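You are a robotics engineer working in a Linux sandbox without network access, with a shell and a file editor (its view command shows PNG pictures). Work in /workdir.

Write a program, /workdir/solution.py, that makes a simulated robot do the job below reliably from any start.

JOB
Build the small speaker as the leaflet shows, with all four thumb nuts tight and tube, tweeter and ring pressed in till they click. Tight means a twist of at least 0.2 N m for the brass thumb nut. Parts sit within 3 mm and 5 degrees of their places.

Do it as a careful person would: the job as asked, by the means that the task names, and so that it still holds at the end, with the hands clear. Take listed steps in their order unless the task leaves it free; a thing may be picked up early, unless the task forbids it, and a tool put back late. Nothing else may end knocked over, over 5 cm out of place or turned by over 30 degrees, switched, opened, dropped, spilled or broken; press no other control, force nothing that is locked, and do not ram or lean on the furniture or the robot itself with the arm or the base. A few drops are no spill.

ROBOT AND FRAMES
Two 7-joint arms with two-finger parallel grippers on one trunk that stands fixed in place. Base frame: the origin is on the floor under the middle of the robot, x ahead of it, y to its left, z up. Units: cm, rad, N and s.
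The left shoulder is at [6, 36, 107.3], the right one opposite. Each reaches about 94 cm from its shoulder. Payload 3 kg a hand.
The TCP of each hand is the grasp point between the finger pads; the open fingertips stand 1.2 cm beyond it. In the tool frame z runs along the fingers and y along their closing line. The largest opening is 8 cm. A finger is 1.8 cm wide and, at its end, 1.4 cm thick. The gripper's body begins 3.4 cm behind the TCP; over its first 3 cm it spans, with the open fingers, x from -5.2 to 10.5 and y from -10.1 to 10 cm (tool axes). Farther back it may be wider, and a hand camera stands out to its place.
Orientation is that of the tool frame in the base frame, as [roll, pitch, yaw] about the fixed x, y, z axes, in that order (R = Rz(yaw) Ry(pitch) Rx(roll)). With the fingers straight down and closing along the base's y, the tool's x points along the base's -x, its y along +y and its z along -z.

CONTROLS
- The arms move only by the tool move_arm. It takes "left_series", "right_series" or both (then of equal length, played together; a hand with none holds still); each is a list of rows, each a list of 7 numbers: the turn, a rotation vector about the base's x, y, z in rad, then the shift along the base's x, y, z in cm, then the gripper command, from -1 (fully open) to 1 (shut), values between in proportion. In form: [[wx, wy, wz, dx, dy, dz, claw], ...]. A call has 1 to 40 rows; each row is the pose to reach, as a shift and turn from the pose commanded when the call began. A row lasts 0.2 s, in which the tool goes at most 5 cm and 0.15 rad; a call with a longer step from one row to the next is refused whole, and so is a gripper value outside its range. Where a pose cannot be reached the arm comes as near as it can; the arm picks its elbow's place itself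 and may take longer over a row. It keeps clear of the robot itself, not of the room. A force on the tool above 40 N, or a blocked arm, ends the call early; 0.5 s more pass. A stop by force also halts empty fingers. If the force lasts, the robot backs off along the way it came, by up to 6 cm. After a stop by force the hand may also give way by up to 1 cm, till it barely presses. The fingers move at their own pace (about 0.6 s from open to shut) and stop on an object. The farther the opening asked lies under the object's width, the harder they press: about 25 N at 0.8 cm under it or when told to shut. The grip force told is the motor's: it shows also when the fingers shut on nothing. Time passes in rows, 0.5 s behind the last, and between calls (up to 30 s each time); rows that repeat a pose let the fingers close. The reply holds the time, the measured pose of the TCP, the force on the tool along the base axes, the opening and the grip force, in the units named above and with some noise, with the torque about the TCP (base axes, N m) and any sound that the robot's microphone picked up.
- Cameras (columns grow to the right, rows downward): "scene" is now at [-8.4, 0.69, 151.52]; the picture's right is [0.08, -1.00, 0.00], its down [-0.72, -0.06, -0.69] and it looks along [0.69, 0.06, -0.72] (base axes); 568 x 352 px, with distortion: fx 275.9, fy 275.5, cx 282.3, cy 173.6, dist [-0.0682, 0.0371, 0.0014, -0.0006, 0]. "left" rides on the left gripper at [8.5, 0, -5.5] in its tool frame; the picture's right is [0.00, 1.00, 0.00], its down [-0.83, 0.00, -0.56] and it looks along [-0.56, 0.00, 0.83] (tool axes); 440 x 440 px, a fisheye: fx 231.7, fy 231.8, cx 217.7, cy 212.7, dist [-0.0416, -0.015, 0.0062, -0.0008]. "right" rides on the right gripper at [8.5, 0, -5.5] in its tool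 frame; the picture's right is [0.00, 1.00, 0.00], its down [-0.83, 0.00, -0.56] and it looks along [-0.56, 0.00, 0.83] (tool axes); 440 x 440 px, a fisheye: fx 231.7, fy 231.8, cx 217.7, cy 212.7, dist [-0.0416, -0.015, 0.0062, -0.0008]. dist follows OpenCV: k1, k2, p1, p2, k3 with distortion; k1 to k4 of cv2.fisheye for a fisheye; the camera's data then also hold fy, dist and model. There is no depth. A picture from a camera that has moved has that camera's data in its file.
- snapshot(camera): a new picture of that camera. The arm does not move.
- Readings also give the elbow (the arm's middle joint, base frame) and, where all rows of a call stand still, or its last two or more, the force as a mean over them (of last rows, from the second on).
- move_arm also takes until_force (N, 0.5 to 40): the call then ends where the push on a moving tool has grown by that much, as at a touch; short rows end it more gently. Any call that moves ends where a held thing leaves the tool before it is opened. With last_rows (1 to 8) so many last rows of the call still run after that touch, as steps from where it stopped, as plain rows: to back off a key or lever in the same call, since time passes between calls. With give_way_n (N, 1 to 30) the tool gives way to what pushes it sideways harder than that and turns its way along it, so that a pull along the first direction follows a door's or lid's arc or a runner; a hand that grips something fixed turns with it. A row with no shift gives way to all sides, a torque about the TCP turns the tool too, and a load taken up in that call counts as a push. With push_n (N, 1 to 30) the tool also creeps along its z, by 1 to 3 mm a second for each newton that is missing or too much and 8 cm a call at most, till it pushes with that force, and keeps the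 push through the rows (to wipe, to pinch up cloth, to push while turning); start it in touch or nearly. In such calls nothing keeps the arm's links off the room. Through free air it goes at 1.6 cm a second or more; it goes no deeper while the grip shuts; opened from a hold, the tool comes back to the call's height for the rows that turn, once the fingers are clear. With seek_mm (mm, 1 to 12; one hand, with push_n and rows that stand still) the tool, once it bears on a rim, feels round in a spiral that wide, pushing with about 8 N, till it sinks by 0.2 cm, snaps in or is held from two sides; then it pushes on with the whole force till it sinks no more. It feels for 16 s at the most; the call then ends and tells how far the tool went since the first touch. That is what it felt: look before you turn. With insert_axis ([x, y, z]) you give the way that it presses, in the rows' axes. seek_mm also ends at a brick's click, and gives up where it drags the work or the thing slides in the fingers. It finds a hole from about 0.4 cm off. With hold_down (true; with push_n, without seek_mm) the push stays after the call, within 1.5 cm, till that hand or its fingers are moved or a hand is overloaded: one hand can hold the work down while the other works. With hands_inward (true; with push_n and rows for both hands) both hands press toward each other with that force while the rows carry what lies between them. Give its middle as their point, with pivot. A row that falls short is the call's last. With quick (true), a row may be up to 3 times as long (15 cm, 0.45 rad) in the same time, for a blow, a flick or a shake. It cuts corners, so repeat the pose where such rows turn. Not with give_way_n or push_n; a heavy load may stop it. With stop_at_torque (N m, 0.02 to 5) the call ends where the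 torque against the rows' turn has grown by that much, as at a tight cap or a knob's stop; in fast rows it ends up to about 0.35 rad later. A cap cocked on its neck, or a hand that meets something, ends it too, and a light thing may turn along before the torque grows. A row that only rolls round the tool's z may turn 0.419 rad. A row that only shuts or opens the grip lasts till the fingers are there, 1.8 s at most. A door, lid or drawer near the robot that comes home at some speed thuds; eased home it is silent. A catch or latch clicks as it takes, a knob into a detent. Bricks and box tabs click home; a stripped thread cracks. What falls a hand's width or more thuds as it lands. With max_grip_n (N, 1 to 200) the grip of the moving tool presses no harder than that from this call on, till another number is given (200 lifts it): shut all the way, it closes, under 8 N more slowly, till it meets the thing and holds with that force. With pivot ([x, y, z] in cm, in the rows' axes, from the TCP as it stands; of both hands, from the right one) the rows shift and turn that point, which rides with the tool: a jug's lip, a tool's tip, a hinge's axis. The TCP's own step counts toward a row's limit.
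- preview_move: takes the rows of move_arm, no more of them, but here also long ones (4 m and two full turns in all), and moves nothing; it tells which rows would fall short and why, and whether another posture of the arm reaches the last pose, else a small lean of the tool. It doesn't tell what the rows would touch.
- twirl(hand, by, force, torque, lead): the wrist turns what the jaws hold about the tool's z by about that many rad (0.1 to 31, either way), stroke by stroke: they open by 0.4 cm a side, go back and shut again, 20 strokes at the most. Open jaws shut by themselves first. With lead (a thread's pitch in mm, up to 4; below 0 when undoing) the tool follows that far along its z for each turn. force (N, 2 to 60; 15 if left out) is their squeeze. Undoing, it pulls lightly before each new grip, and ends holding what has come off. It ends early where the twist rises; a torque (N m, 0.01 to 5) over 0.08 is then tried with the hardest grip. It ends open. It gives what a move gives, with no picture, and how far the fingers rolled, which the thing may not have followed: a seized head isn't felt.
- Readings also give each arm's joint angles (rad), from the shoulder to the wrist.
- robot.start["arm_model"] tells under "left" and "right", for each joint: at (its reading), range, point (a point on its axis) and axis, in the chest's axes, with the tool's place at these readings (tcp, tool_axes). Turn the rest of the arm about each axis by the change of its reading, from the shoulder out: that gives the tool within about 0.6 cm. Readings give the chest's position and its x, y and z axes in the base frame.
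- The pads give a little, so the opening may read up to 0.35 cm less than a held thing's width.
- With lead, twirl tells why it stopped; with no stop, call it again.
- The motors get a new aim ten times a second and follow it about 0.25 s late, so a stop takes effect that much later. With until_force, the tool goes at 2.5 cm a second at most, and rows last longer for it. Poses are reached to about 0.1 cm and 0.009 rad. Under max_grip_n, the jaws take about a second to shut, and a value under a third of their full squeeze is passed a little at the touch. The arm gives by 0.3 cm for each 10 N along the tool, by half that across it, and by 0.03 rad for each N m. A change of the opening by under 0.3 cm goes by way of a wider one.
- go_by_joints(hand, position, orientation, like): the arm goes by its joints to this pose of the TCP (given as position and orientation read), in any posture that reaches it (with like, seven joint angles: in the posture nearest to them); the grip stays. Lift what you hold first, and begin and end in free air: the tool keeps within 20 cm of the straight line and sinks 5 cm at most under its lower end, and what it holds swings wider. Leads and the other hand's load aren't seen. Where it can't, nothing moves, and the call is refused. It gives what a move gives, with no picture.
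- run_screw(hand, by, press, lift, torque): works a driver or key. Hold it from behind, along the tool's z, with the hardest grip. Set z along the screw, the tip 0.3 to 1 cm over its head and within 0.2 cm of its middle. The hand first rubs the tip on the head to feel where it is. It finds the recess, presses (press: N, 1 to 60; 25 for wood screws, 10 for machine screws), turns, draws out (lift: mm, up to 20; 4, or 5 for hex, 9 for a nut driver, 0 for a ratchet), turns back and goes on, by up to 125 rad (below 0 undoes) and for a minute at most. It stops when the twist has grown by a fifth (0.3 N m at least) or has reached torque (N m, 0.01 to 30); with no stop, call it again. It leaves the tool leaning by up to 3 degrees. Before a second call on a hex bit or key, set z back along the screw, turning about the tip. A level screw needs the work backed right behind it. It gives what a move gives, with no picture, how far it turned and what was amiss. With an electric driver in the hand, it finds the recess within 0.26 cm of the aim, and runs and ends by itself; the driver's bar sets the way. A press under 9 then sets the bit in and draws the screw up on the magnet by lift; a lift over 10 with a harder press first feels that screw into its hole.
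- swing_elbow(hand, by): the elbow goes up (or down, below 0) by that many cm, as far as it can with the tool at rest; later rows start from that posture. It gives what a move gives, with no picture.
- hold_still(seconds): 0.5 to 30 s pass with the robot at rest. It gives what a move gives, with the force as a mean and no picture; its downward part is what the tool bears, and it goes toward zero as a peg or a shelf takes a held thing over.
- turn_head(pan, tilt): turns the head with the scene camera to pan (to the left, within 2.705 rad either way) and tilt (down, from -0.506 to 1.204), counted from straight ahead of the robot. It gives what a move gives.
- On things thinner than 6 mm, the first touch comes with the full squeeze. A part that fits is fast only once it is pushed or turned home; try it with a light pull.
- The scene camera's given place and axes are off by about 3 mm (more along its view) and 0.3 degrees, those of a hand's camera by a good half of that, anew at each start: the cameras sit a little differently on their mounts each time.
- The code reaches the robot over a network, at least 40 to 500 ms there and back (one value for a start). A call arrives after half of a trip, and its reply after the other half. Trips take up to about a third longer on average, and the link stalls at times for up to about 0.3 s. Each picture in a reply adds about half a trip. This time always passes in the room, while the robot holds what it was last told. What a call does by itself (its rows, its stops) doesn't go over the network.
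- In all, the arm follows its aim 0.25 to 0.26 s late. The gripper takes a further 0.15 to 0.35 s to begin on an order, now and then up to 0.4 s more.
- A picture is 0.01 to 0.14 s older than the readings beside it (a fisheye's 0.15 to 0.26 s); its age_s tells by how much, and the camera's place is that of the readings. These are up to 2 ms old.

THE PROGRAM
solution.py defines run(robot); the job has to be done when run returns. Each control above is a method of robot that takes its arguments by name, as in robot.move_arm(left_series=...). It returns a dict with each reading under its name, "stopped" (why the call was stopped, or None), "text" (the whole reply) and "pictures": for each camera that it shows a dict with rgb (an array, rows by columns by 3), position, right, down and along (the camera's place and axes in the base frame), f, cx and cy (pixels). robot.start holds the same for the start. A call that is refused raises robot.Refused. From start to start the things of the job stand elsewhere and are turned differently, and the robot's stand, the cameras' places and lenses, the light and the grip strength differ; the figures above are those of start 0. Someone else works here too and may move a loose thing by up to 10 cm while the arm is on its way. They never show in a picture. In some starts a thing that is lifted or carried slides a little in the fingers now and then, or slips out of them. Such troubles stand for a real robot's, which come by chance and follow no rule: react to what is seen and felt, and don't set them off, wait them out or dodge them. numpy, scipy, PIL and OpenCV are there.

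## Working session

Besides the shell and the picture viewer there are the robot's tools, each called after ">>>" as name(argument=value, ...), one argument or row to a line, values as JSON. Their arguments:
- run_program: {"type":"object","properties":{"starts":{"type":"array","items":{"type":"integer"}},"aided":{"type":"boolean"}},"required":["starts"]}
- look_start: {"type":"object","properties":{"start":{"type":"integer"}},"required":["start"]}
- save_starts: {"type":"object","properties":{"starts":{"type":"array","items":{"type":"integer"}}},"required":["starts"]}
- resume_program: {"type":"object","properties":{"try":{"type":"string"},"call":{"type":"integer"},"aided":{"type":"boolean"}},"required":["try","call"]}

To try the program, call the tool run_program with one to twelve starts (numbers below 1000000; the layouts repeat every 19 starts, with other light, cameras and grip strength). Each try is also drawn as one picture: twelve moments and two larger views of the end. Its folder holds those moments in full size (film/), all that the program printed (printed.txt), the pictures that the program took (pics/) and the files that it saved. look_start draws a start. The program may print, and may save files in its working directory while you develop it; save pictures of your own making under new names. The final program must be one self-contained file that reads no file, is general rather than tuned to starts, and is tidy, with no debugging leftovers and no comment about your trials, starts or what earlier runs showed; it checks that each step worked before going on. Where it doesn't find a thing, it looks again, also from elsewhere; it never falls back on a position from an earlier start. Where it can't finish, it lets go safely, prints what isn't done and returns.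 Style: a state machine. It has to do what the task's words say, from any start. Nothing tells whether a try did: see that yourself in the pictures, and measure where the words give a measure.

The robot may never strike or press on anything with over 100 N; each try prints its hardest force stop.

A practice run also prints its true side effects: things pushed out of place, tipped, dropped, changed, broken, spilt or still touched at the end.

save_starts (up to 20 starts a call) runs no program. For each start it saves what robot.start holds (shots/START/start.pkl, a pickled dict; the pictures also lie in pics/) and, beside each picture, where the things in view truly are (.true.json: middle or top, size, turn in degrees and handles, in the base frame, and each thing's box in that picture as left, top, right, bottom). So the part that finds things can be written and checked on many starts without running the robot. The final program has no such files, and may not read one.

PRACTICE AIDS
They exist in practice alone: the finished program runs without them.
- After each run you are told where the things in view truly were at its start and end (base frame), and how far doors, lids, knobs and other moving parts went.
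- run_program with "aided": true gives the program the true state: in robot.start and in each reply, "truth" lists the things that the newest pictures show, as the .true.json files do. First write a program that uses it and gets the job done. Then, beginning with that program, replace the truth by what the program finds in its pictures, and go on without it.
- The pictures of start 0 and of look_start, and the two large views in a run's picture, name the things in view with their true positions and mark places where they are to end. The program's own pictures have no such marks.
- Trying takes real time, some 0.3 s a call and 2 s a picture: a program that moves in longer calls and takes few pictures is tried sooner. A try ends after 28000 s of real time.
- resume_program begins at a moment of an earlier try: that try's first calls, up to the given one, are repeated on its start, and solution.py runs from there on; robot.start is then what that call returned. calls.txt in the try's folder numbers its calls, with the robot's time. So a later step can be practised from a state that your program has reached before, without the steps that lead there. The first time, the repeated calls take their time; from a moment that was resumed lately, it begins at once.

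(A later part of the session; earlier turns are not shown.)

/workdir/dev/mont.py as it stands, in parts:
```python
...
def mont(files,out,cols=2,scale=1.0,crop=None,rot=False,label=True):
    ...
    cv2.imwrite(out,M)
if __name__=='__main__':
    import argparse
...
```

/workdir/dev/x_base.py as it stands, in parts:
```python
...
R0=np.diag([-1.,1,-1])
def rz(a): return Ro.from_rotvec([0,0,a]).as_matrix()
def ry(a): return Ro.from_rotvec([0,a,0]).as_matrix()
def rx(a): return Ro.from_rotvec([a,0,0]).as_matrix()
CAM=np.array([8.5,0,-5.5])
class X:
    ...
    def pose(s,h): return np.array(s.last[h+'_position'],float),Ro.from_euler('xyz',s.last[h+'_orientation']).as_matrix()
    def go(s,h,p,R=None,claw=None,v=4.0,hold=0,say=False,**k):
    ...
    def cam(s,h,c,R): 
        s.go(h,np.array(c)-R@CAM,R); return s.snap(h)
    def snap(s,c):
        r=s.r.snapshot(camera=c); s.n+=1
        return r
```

View /tmp/m.png

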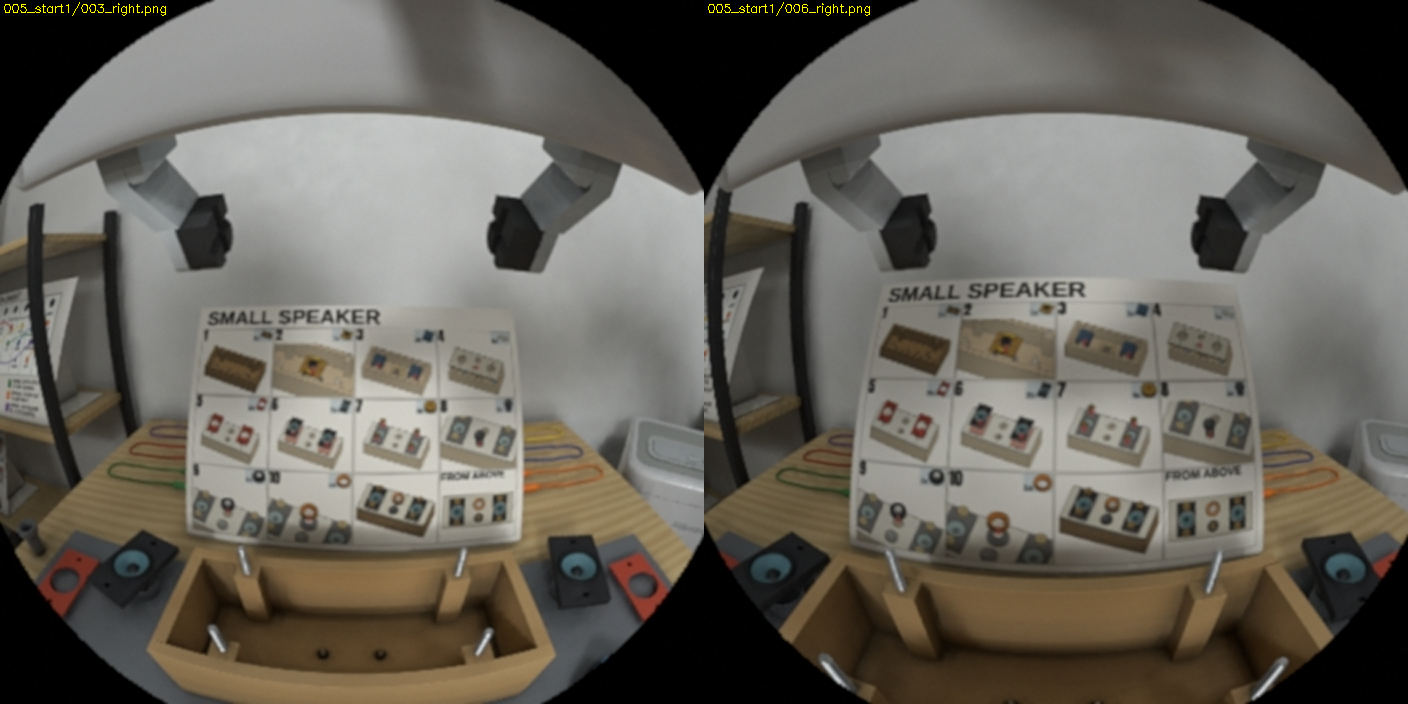

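```bash
cd /workdir; cat > dev/cam.py <<'E'
import numpy as np, cv2, json
class Cam:
    def __init__(s,d):
        if isinstance(d,str):
            f=d; d=json.load(open(f[:-4]+'.json')); d['rgb']=cv2.imread(f)[:,:,::-1].copy()
        s.d=d; s.rgb=d['rgb']; s.p=np.array(d['position'],float)
        s.R=np.array([d['right'],d['down'],d['along']],float).T
        s.f=np.array([d['f'],d['fy']]); s.c=np.array([d['cx'],d['cy']]); s.k=np.array(d['dist']); s.fish=d['model']=='fisheye'
    def proj(s,P):
        Q=(np.asarray(P,float)-s.p)@s.R; k=s.k
        if s.fish:
            r=np.hypot(Q[...,0],Q[...,1])+1e-12; t=np.arctan2(r,Q[...,2]); t2=t*t
            td=t*(1+t2*(k[0]+t2*(k[1]+t2*(k[2]+t2*k[3]))))
            return Q[...,:2]*(td/r)[...,None]*s.f+s.c
        x=Q[...,0]/Q[...,2]; y=Q[...,1]/Q[...,2]; r2=x*x+y*y; g=1+r2*(k[0]+r2*(k[1]+r2*k[4]))
        return np.stack([x*g+2*k[2]*x*y+k[3]*(r2+2*x*x),y*g+k[2]*(r2+2*y*y)+2*k[3]*x*y],-1)*s.f+s.c
    def ray(s,uv):
        m=(np.asarray(uv,float)-s.c)/s.f; k=s.k
        if s.fish:
            td=np.hypot(m[...,0],m[...,1])+1e-12; t=td.copy()
            for _ in range(12):
                t2=t*t; t=td/(1+t2*(k[0]+t2*(k[1]+t2*(k[2]+t2*k[3]))))
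            q=np.concatenate([m*(np.sin(t)/td)[...,None],np.cos(t)[...,None]],-1)
        else:
            x=m[...,0].copy();y=m[...,1].copy()
            for _ in range(12):
                r2=x*x+y*y; g=1+r2*(k[0]+r2*(k[1]+r2*k[4]))
                x,y=(m[...,0]-2*k[2]*x*y-k[3]*(r2+2*x*x))/g,(m[...,1]-k[2]*(r2+2*y*y)-2*k[3]*x*y)/g
            q=np.stack([x,y,np.ones_like(x)],-1); q/=np.linalg.norm(q,axis=-1,keepdims=True)
        return q@s.R.T
    def onz(s,uv,z):
        d=s.ray(uv); return s.p+d*((z-s.p[2])/d[...,2])[...,None]
    def warp(s,o,u,v,w,h):
        g=np.array(o)+np.arange(w)[None,:,None]*np.array(u)+np.arange(h)[:,None,None]*np.array(v)
        m=s.proj(g).astype(np.float32)
        return cv2.remap(s.rgb,m[...,0],m[...,1],cv2.INTER_CUBIC)
    def top(s,c,half,res):
        n=int(2*half/res); return s.warp([c[0]+half,c[1]+half,c[2]],[0,-res,0],[-res,0,0],n,n)
def tri(obs):
    A=np.zeros((3,3));b=np.zeros(3)
    for c,uv in obs:
        d=c.ray(np.array(uv,float)); M=np.eye(3)-np.outer(d,d); A+=M; b+=M@c.p
    return np.linalg.solve(A,b)
E
cd dev; python -c "
from cam import *
a=Cam('../runs/005_start1/pics/003_right.png');b=Cam('../runs/005_start1/pics/006_right.png')
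f=lambda u,v:(439.5-u/1.6,439.5-v/1.6)
for p,q in [((202,307),(884,279)),((513,310),(1234,281)),((188,533),(850,548)),((522,542),(1262,552)),((240,549),(890,551)),((463,549),(1219,553)),((212,628),(824,658))]:
    print(tri([(a,f(*p)),(b,f(q[0]-704,q[1]))]).round(1))
"
```

```text
[110.3  11.6  99.8]
[110.3 -28.2  99.5]
[97.1 12.8 73.9]
[ 97.3 -29.1  72.6]
[85.7  0.7 84.5]
[ 85.5 -16.2  84.7]
[77.4  0.7 84.7]
```

```bash
cd /workdir; cat dev/x_base.py > solution.py; cat >> solution.py <<'E'
def run(robot):
    x=X(robot)
    x.go('left',[45,35,108],R0)
    r=x.go('right',[60,-12,108],R0)
    for c in [(82,-21,98),(82,-8,98),(82,5,98),(79,5,91),(79,-8,91),(79,-21,91)]:
        x.cam('right',c,ry(-0.55)@R0)
    x.cam('right',[71.5,-7.7,104],ry(0.3)@R0)
    x.cam('right',[71.5,-7.7,96],ry(0.1)@R0)
    x.cam('right',[54,-7.7,96],ry(0.1)@R0)
E
```

```text
(no output)
```

>>> run_program(
  starts=[9],
)

```text
start 9: the program ran to its end; ended at 25 s after 20 calls; force stops 0; side effects: none; picture: runs/006_start9/film.png
truly, at the start (base frame, cm): open speaker cabinet middle [71.5, -7.7, 79.3], turned -90.0 degrees; crossover board middle [57.9, 22.9, 74.7], turned 95.0 degrees; speaker baffle middle [54.0, -7.7, 74.9], turned -90.0 degrees; damping pad middle [48.5, 11.6, 75.0], turned 159.0 degrees; fibre gasket middle [72.5, 24.8, 74.6], turned -90.0 degrees; small woofer middle [82.3, 22.8, 76.0], turned 179.0 degrees; damping pad middle [61.8, -27.6, 75.0], turned 19.0 degrees; fibre gasket middle [72.5, -40.2, 74.6], turned -90.0 degrees; small woofer middle [76.7, -31.0, 76.0], turned -109.0 degrees; brass thumb nut middle [63.7, 34.6, 73.7], turned 30.0 degrees; brass thumb nut middle [52.8, 34.7, 73.7], turned 131.0 degrees; brass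 thumb nut middle [59.2, -39.4, 74.5], turned 80.0 degrees; brass thumb nut middle [48.0, -31.4, 74.5], turned 149.0 degrees; dome tweeter middle [63.4, -49.6, 74.8], turned 15.0 degrees; waveguide ring middle [47.8, -42.0, 74.4], turned -84.0 degrees; bass tube middle [60.8, 12.6, 76.0], turned 147.0 degrees
truly, at the end (base frame, cm): open speaker cabinet middle [71.5, -7.7, 79.3], turned -90.0 degrees; crossover board middle [57.9, 22.9, 74.7], turned 95.0 degrees; speaker baffle middle [54.0, -7.7, 74.9], turned -90.0 degrees; damping pad middle [48.5, 11.6, 75.0], turned 159.0 degrees; fibre gasket middle [72.5, 24.8, 74.6], turned -90.0 degrees; small woofer middle [82.3, 22.8, 76.0], turned 179.0 degrees; damping pad middle [61.8, -27.6, 75.0], turned 19.0 degrees; fibre gasket middle [72.5, -40.2, 74.6], turned -90.0 degrees; small woofer middle [76.7, -31.0, 76.0], turned -109.0 degrees; brass thumb nut middle [63.7, 34.6, 73.7], turned 30.0 degrees; brass thumb nut middle [52.8, 34.7, 73.7], turned 131.0 degrees; brass thumb nut middle [59.2, -39.4, 74.5], turned 80.0 degrees; brass thumb nut middle [48.0, -31.4, 74.5], turned 149.0 degrees; dome tweeter middle [63.4, -49.6, 74.8], turned 15.0 degrees; waveguide ring middle [47.8, -42.0, 74.4], turned -84.0 degrees; bass tube middle [60.8, 12.6, 76.0], turned 147.0 degrees
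```

```bash
cd /workdir/dev; cat > /tmp/a.py <<'E'
from cam import *
import glob
D=sorted(glob.glob('../runs/*'))[-1]
F=sorted(glob.glob(D+'/pics/*right.png'))[1:7]
o=np.array([100.6,13.3,100.2]);u=np.array([0,-1,0])*0.028;v=np.array([-.45,0,-.89])*0.028
W,H=1500,1080
g=o+np.arange(W)[None,:,None]*u+np.arange(H)[:,None,None]*v
best=np.full((H,W),1e9);M=np.zeros((H,W,3),np.uint8)
for f in F:
    c=Cam(f);d=np.linalg.norm(g-c.p-c.R[:,2]*15+c.R[:,1]*2,axis=-1);m=d<best;best[m]=d[m];M[m]=c.warp(o,u,v,W,H)[m]
cv2.imwrite('/tmp/m.png',M[:,:,::-1])
E
PYTHONPATH=. python /tmp/a.py
```

```text
Traceback (most recent call last):
  File "/tmp/a.py", line 1, in <module>
    from cam import *
  File "/workdir/dev/cam.py", line 1, in <module>
    import numpy as np, cv2, json
ModuleNotFoundError: No module named 'cv2'
```

View /tmp/m.png

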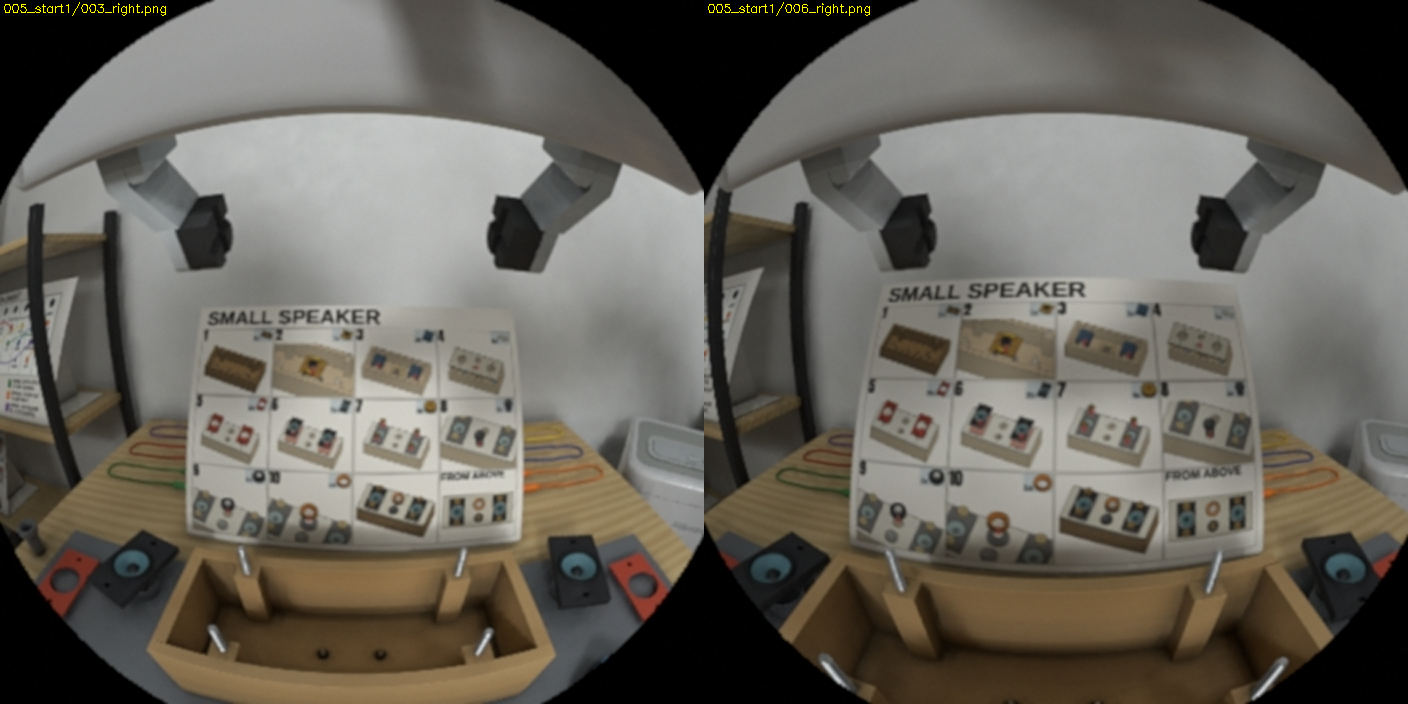

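```bash
cd /workdir/dev; echo $PYTHONPATH; cp /tmp/a.py a.py; python a.py
```

```text
(no output)
```

View /tmp/m.png

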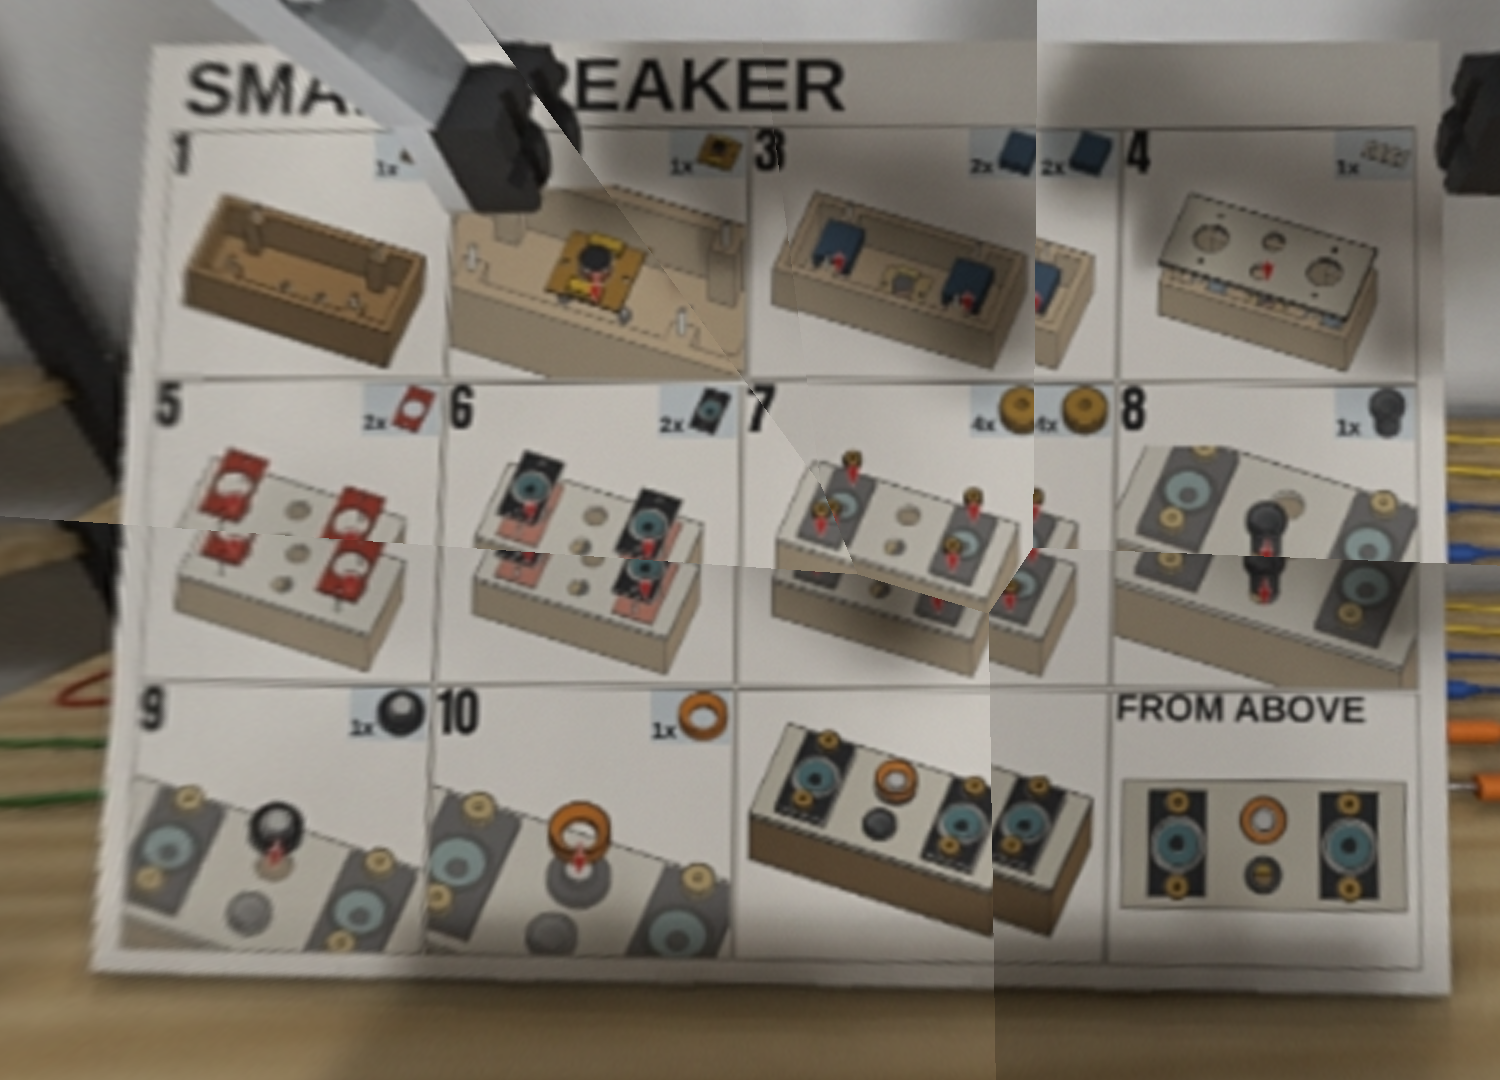

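```bash
cd /workdir; D=runs/006_start9; python dev/mont.py $(ls $D/pics/*right.png | tail -3) -r -s 1.5 -c 3 -k 0,0,440,380; python -c "
import cv2; print(cv2.imread('$D/film.png').shape, cv2.imread('$D/film/00_0s.png').shape)"
```

```text
(1000, 1280, 3) (400, 640, 3)
```

View /tmp/m.png

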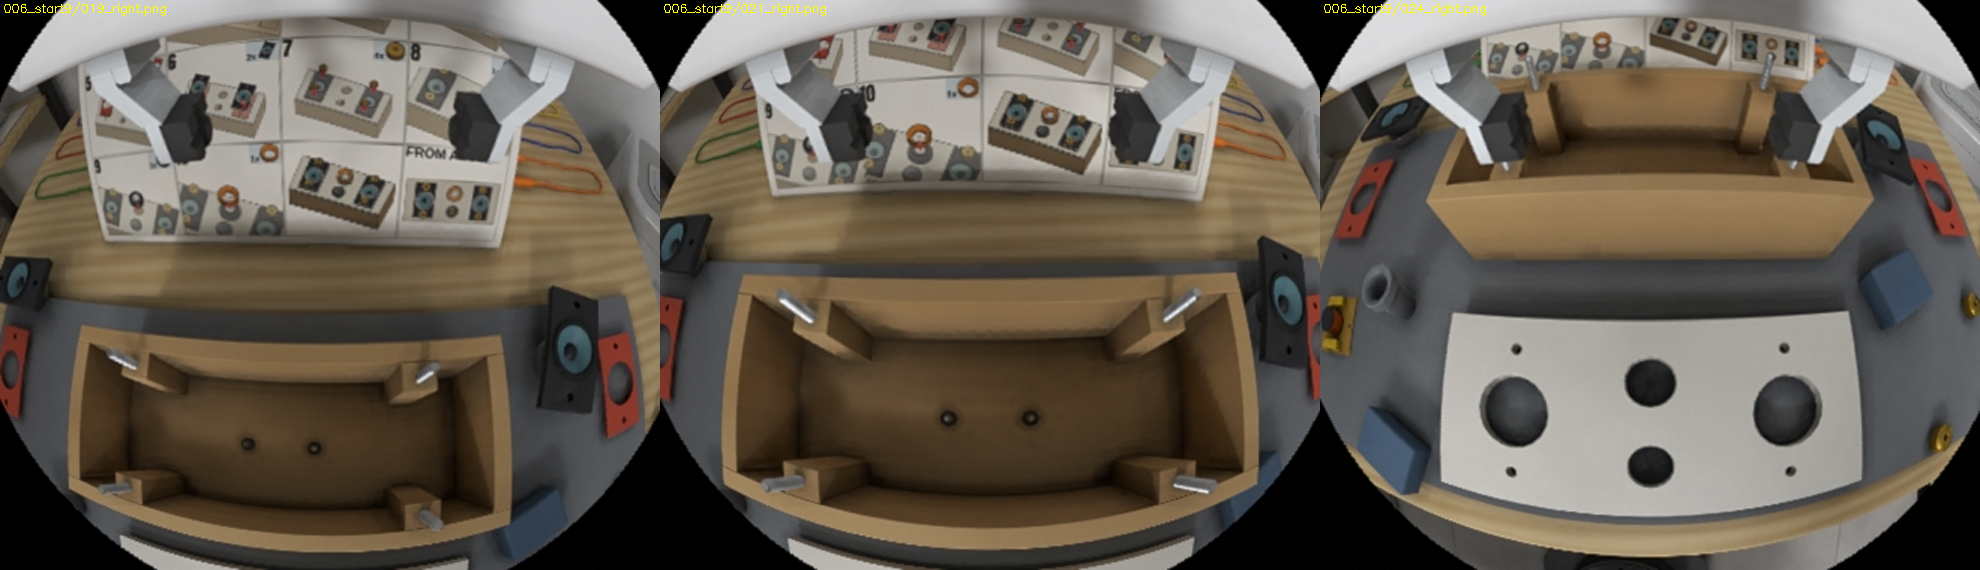

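View /workdir/runs/006_start9/film.png

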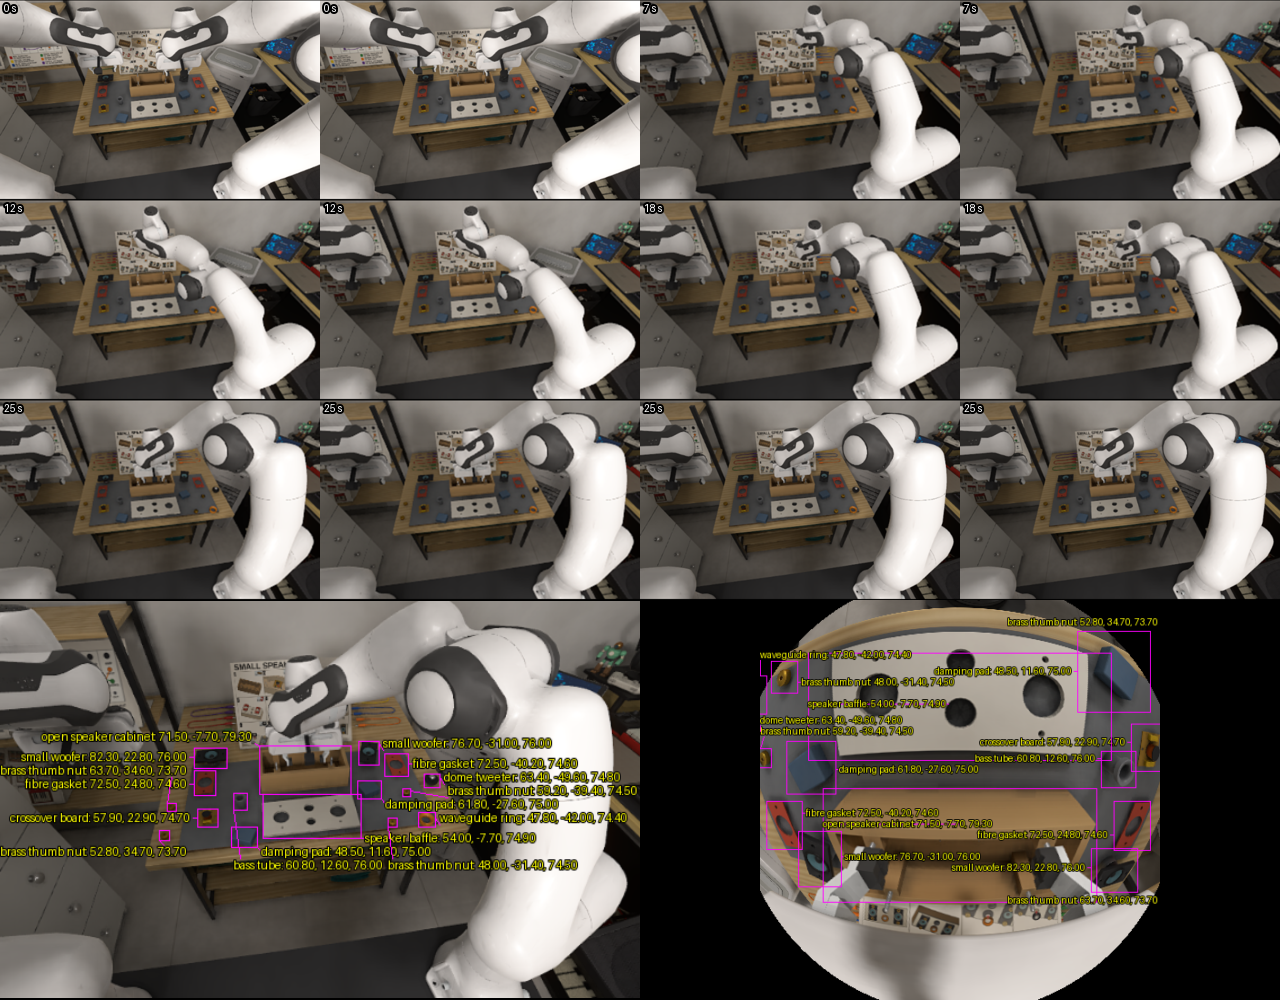

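```bash
cd /workdir; cat dev/x_base.py > solution.py; cat >> solution.py <<'E'
def run(robot):
    x=X(robot); S={}
    def sn(n,c):
        p=x.snap(c)['pictures'][c]; p['reading']={k:v for k,v in x.last.items() if k not in('pictures','text')}; S[n]=p
        pickle.dump(S,open('S.pkl','wb'))
    def cam(h,c,R):
        x.go(h,np.array(c)-R@CAM,R,hold=1); x.go(h,np.array(c)-R@CAM,R,hold=1)
    x.go('left',[55,15,108],R0)
    RR=rz(np.pi/2)@ry(-0.977)@R0; RL=rz(-np.pi/2)@ry(-0.977)@R0
    cam('right',[52,-15,112],RR); sn('hand_side','right')
    x.go('left',[52,8,108],rz(-np.pi/2)@R0,hold=1); sn('hand_back','right')
    x.go('left',[52,2,110],rz(-np.pi/2)@R0,claw=0.4,hold=4); sn('fing_back','right'); sn('fing_own','left')
    T=robot.start['truth']
    def get(n,side): return [t for t in T if n in t['name'] and (t['centre'][1]>-7)==(side=='left')][0]
    for h,o,n,dz,oy in [('left','right','crossover',1.4,90),('left','right','woofer',4.4,90),('left','right','nut',1.5,None),('left','right','tube',4.6,None),('right','left','tweeter',3.6,None),('right','left','ring',1.5,None)]:
        t=get(n,h); c=t['centre']; sg=1 if h=='left' else -1
        if n=='tweeter':
            x.go('right',[55,-30,105],R0); cam('left',[52,15,112],RL)
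        yaw=0 if oy is None else np.radians((t['yaw']+oy+95)%180-95)
        R=rz(yaw)@R0; z=t['foot_top_z'][0]+dz
        x.go(h,[c[0],c[1],z+15],R,claw=-1)
        Rv=rz(yaw)@ry(0.4)@R0
        cam(h,[c[0],c[1],z+12],Rv); sn(n+'_top',h)
        x.go(h,[c[0],c[1],z+4],R,claw=-1); x.go(h,[c[0],c[1],z+3],R,hold=1); sn(n+'_obl',h)
        x.go(h,[c[0],c[1],z],R,v=1); r=x.go(h,[c[0],c[1],z],R,claw=1,hold=5); print(n,r[h+'_finger_gap'],r[h+'_gripper_force'],r[h+'_position'])
        x.go(h,[c[0],c[1],z+15],R)
        r=x.go(h,[52,sg*1,112],rz(-sg*np.pi/2)@R0,hold=3); print(r[h+'_force']); sn(n+'_side',o); sn(n+'_own',h)
        x.go(h,[52,sg*1,112],rx(-sg*0.7)@rz(-sg*np.pi/2)@R0,hold=1); sn(n+'_under',o)
        x.go(h,[c[0],c[1],z+15],R); x.go(h,[c[0],c[1],z+2],R); x.go(h,[c[0],c[1],z+0.1],R,v=1); x.go(h,[c[0],c[1],z+0.1],R,claw=-1,hold=4); x.go(h,[c[0],c[1],z+15],R)
E
```

```text
(no output)
```

>>> run_program(
  starts=[9],
  aided=true,
)

```text
start 9: the program ran to its end; ended at 214 s after 132 calls; force stops 0; side effects: none; picture: runs/007_start9/film.png
truly, at the start (base frame, cm): open speaker cabinet middle [71.5, -7.7, 79.3], turned -90.0 degrees; crossover board middle [57.9, 22.9, 74.7], turned 95.0 degrees; speaker baffle middle [54.0, -7.7, 74.9], turned -90.0 degrees; damping pad middle [48.5, 11.6, 75.0], turned 159.0 degrees; fibre gasket middle [72.5, 24.8, 74.6], turned -90.0 degrees; small woofer middle [82.3, 22.8, 76.0], turned 179.0 degrees; damping pad middle [61.8, -27.6, 75.0], turned 19.0 degrees; fibre gasket middle [72.5, -40.2, 74.6], turned -90.0 degrees; small woofer middle [76.7, -31.0, 76.0], turned -109.0 degrees; brass thumb nut middle [63.7, 34.6, 73.7], turned 30.0 degrees; brass thumb nut middle [52.8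, 34.7, 73.7], turned 131.0 degrees; brass thumb nut middle [59.2, -39.4, 74.5], turned 80.0 degrees; brass thumb nut middle [48.0, -31.4, 74.5], turned 149.0 degrees; dome tweeter middle [63.4, -49.6, 74.8], turned 15.0 degrees; waveguide ring middle [47.8, -42.0, 74.4], turned -84.0 degrees; bass tube middle [60.8, 12.6, 76.0], turned 147.0 degrees
truly, at the end (base frame, cm): open speaker cabinet middle [71.4, -7.8, 79.3], turned -90.0 degrees; crossover board middle [57.8, 22.8, 74.7], turned 94.0 degrees; speaker baffle middle [53.9, -7.9, 74.9], turned -90.0 degrees; damping pad middle [48.3, 11.4, 75.0], turned 160.0 degrees; fibre gasket middle [72.3, 24.7, 74.6], turned -90.0 degrees; small woofer middle [82.0, 22.6, 76.0], turned 179.0 degrees; damping pad middle [61.7, -27.7, 75.0], turned 20.0 degrees; fibre gasket middle [72.5, -40.3, 74.6], turned -90.0 degrees; small woofer middle [76.6, -31.1, 76.0], turned -109.0 degrees; brass thumb nut middle [63.5, 34.5, 73.7], turned 22.0 degrees; brass thumb nut middle [52.8, 34.7, 73.7], turned 131.0 degrees; brass thumb nut middle [59.2, -39.5, 74.5], turned 80.0 degrees; brass thumb nut middle [47.9, -31.6, 74.5], turned 149.0 degrees; dome tweeter middle [63.1, -49.7, 74.8], turned 10.0 degrees; waveguide ring middle [47.6, -42.0, 74.4], turned -83.0 degrees; bass tube middle [54.2, 12.2, 75.4], turned -81.0 degrees
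crossover 2.5 36.0 [57.89, 22.96, 75.22]
[-0.3, 0.3, -0.6]
woofer 5.79 35.7 [82.3, 22.78, 78.18]
[1.3, -0.7, -2.1]
nut 2.24 36.1 [63.78, 34.53, 74.44]
[0.2, 0.6, -1.1]
tube 3.48 36.0 [60.8, 12.59, 78.45]
t: 128.6
left_position: [56.71, 6.92, 102.46]
left_orientation: [3.14, 0.005, 2.379]
left_force: [-1.1, 0.2, 1.4]
left_ft_torque: [0.03, -0.04, 0.0]
left_finger_gap: 0.0
left_gripper_force: 27.9
left_joint angles: [1.29, 0.218, -0.81, 1.995, 0.187, 0.998, -0.372]
left_elbow: [15.06, 25.62, 136.97]
right_position: [51.98, -5.71, 115.89]
right_orientation: [3.14, 0.972, -1.578]
right_force: [-1.5, 0.3, 0.0]
right_ft_torque: [-0.01, -0.01, -0.04]
right_finger_gap: 8.0
right_gripper_force: 0.1
right_joint angles: [0.719, -0.197, -0.325, 2.248, 1.08, 0.962, -1.785]
right_elbow: [9.04, -37.1, 139.77]
left joints allow a turn about the tool's z of: [3.316, -2.793]
chest position: [-0.07, -0.02, 107.32]
chest axes: [[1.0, 0.0, 0.0004], [0.0, 1.0, 0.0], [-0.0004, 0.0, 1.0]]
head pan, tilt: [-0.145, 0.831]
heard: thud
stopped in row 8 (left hand): the held thing left the tool; the commanded pose is now the measured one
[-1.1, 0.2, 1.4]
tweeter 4.42 36.2 [63.38, -49.59, 76.57]
[0.1, -0.1, -1.0]
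ring 4.39 36.0 [47.84, -41.95, 75.3]
[-0.1, 0.3, -0.3]
```

```bash
cd /workdir/dev; cat > a.py <<'E'
from cam import *
from mont import mont
import glob,pickle
S=pickle.load(open('../runs/007_start9/S.pkl','rb'))
def grid(im,o,res,step=1):
    # o: value at pixel 0 along (cols, rows)
    im=im[:,:,::-1].copy(); h,w=im.shape[:2]
    for k in range(-30,31,step):
        u=int(round((k-o[0])/res)); v=int(round((k-o[1])/res))
        cv2.line(im,(u,0),(u,6),(0,255,255)); cv2.putText(im,str(k),(u-5,17),0,0.35,(0,255,255))
        cv2.line(im,(0,v),(6,v),(0,255,255)); cv2.putText(im,str(k),(8,v+4),0,0.35,(0,255,255))
        for j in range(-30,31,step):
            vv=int(round((j-o[1])/res))
            if 0<=u<w and 0<=vv<h: im[vv,u]=(0,255,0)
    return im
def view(n,h,ax,o,res,w,hh,off=0,gain=1):
    p=S[n]; r=p['reading']; from scipy.spatial.transform import Rotation as Ro
    R=Ro.from_euler('xyz',r[h+'_orientation']).as_matrix(); P=np.array(r[h+'_position'])+R[:,1-ax]*off
    im=Cam(p).warp(P+R[:,ax]*o[0]+R[:,2]*o[1],R[:,ax]*res,R[:,2]*res,w,hh)
    return grid((255*(im/255)**gain).astype(np.uint8),o,res)
if __name__=='__main__':
    mont([view('hand_side','left',0,(-10,-16),0.04,560,480),view('hand_back','left',1,(-11.2,-16),0.04,560,480),view('fing_back','left',1,(-5.6,-6),0.02,560,480,-0.9)],'/tmp/m.png',3)
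E
python a.py
```

```text
(no output)
```

View /tmp/m.png

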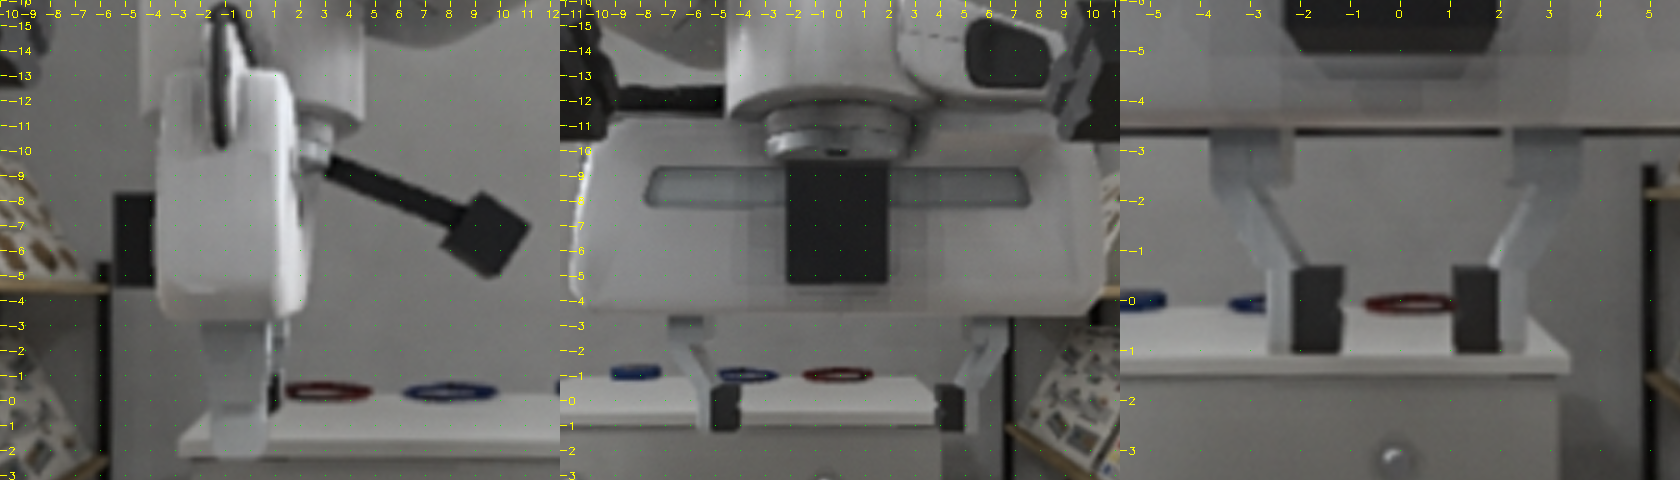

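```bash
cd /workdir/dev; cat > b.py <<'E'
from a import *
L=[]
N=[('crossover','left'),('woofer','left'),('nut','left'),('tube','left'),('tweeter','right'),('ring','right')]
for n,h in N: L.append(view(n+'_side',h,1,(-3.6,-1),0.015,480,480,0,0.6))
mont(L,'/tmp/m.png',3)
L=[]
g=lambda im:(255*(im[:,:,::-1]/255)**0.65).astype(np.uint8)
for n,h in N:
    c=Cam(S[n+'_top']); u,v=c.proj(c.p-[0,0,12]).astype(int); L.append(g(c.rgb[max(0,v-90):v+90,u-75:u+75][::-1,::-1]))
for n,h in N: L.append(g(S[n+'_obl']['rgb'][150:330,143:293][::-1,::-1]))
for n,h in N:
    c=Cam(S[n+'_under']); u,v=c.proj(S[n+'_under']['reading'][h+'_position']).astype(int); L.append(g(c.rgb[max(0,v-100):v+80,u-75:u+75][::-1,::-1]))
mont(L,'/tmp/m2.png',6,1.9)
E
python b.py
```

```text
(no output)
```

View /tmp/m.png

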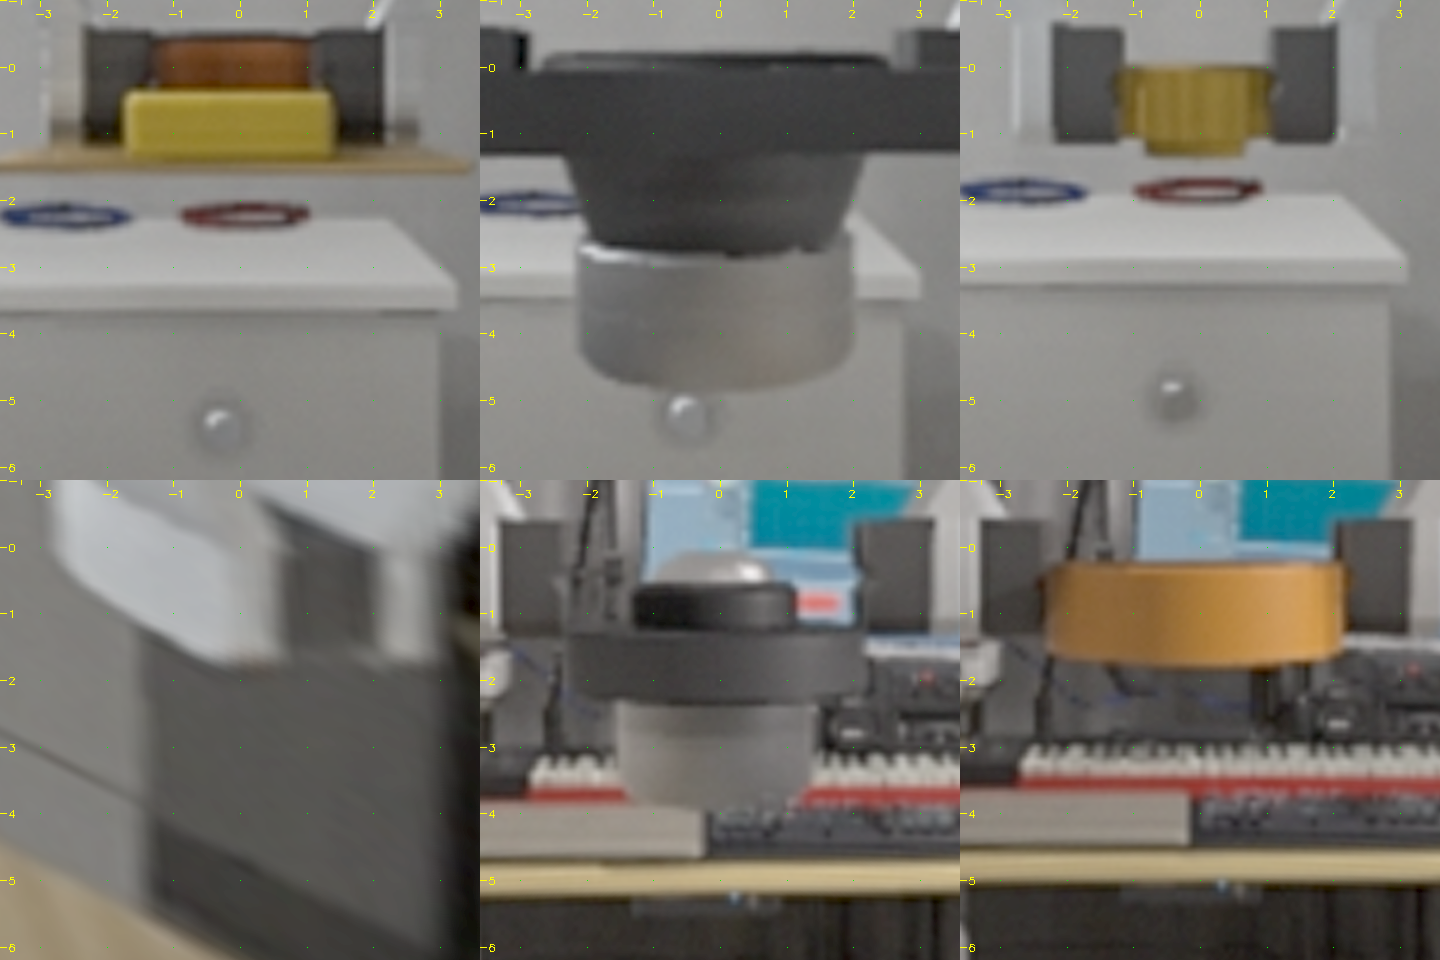

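View /tmp/m2.png

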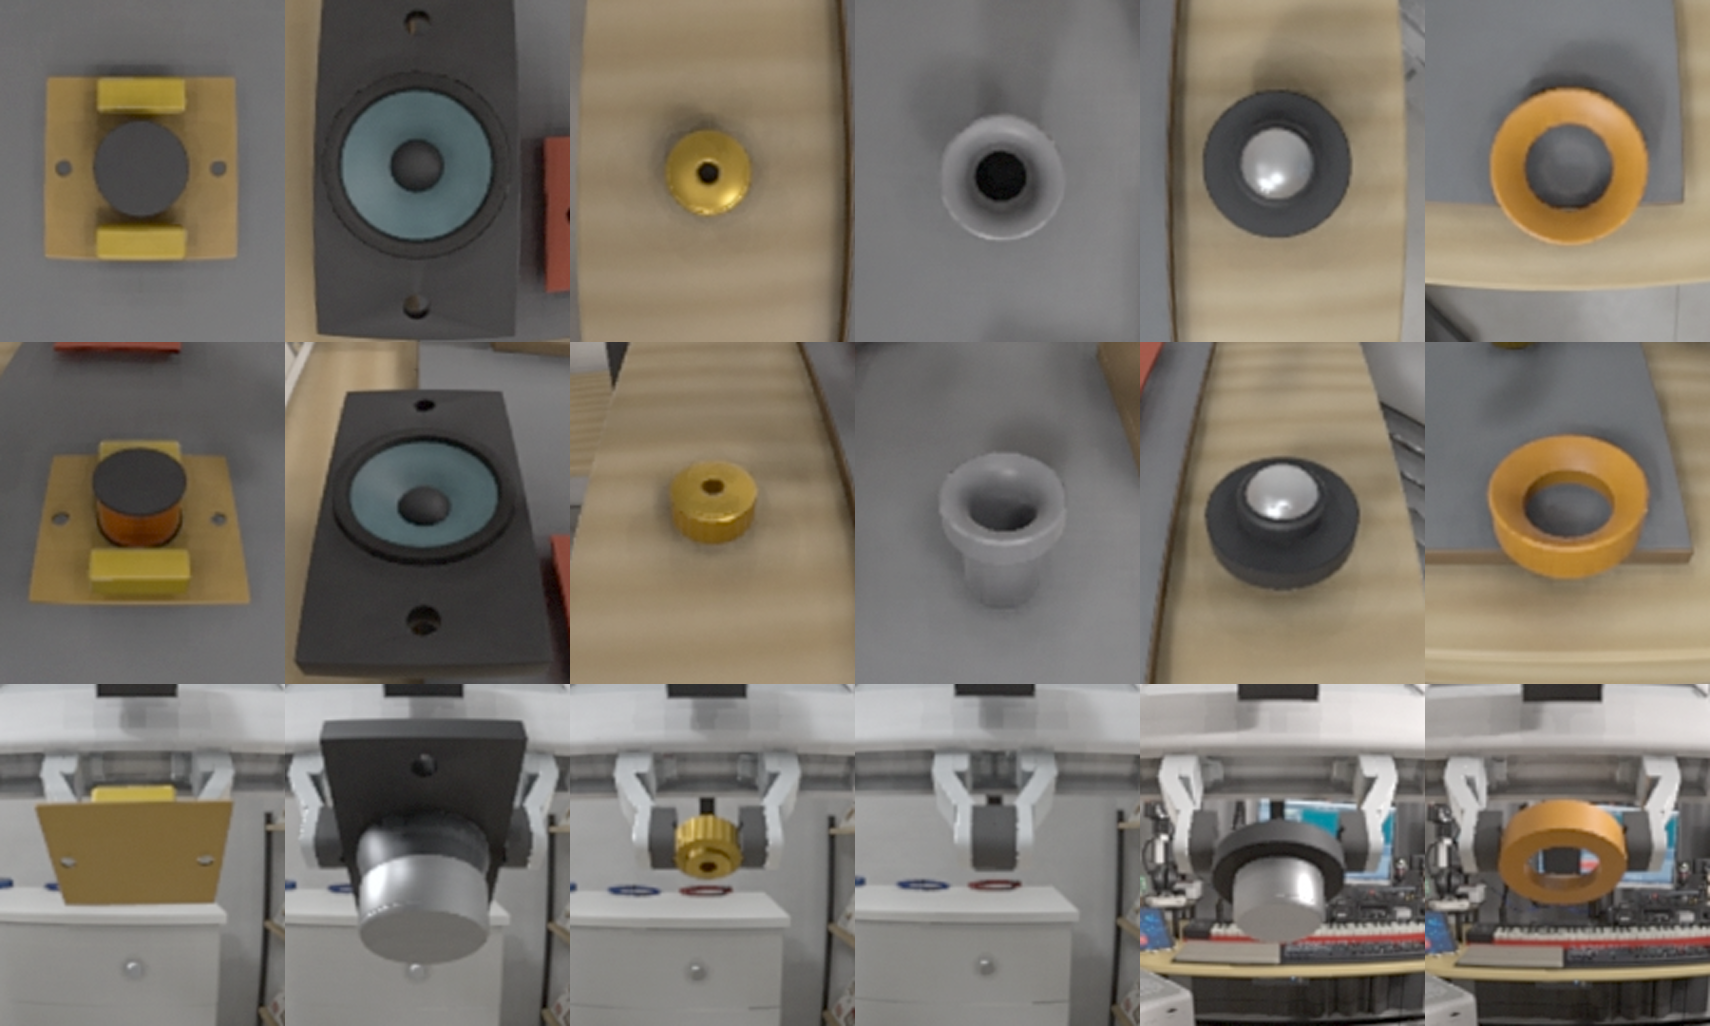

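```bash
cd /workdir; cat dev/x_base.py > solution.py; cat >> solution.py <<'E'
def run(robot):
    t0=time.time()
    x=X(robot); h='right'
    T=robot.start['truth']; c=np.array(T[0]['centre']); c[2]=0
    def tail(r): return r['text'].split('head pan')[1].split('\n',1)[-1]
    def touch(n,dx,dy,z0,z1,R=R0):
        x.go(h,c+[dx,dy,90],R,claw=1,hold=2); x.go(h,c+[dx,dy,z0],R,hold=1); 
        p,_=x.pose(h); N=int((z0-z1)/0.1)
        r=x.last=robot.move_arm(right_series=[[0,0,0,0,0,-0.1*(i+1),1] for i in range(N)],until_force=2.5)
        print(n,p-c,r['right_position'],r['right_force'],tail(r)); x.go(h,c+[dx,dy,90],R)
    x.go('left',[45,35,108],R0)
    x.go(h,[70,-36,86],R0)
    r=robot.preview_move(right_series=[[0,0,0,d,0,0,-1] for d in (13,14,15,15.5,16,16.5,17,18)]); print({k:v for k,v in r.items() if k!='truth'})
    for X_ in (83,85,86,86.5,87.5,80):
        r=x.go(h,[X_,-36,86],R0,hold=2); print(X_,r['right_position'],r['right_orientation'],r['right_joint angles'],r['right_force'],r['t'],tail(r))
    touch('wall',0,-13.6,84.5,81.5)
    touch('mat',-15,-18,76.5,73.5)
    x.go(h,c+[0,-13.55,90],R0,claw=0.2,hold=2); x.go(h,c+[0,-13.55,81.8],R0,v=2,hold=1); r=x.go(h,c+[0,-13.55,81.8],R0,claw=1,hold=5); print(r['right_finger_gap'],r['right_force'])
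    for d in ([0,2,0],[0,7.7,0],[-1.5,7.7,0]):
        r=x.go(h,c+[0,-13.55,81.8]+d,R0,v=0.5,hold=1); print(r['right_position'],r['right_force'],r['right_ft_torque'])
    p,_=x.pose(h); x.go(h,p,claw=0.2,hold=3); x.go(h,p+[0,0,15]); x.go(h,[45,-35,105]); x.snap('scene'); print(time.time()-t0,time.ctime(t0))
E
```

```text
(no output)
```

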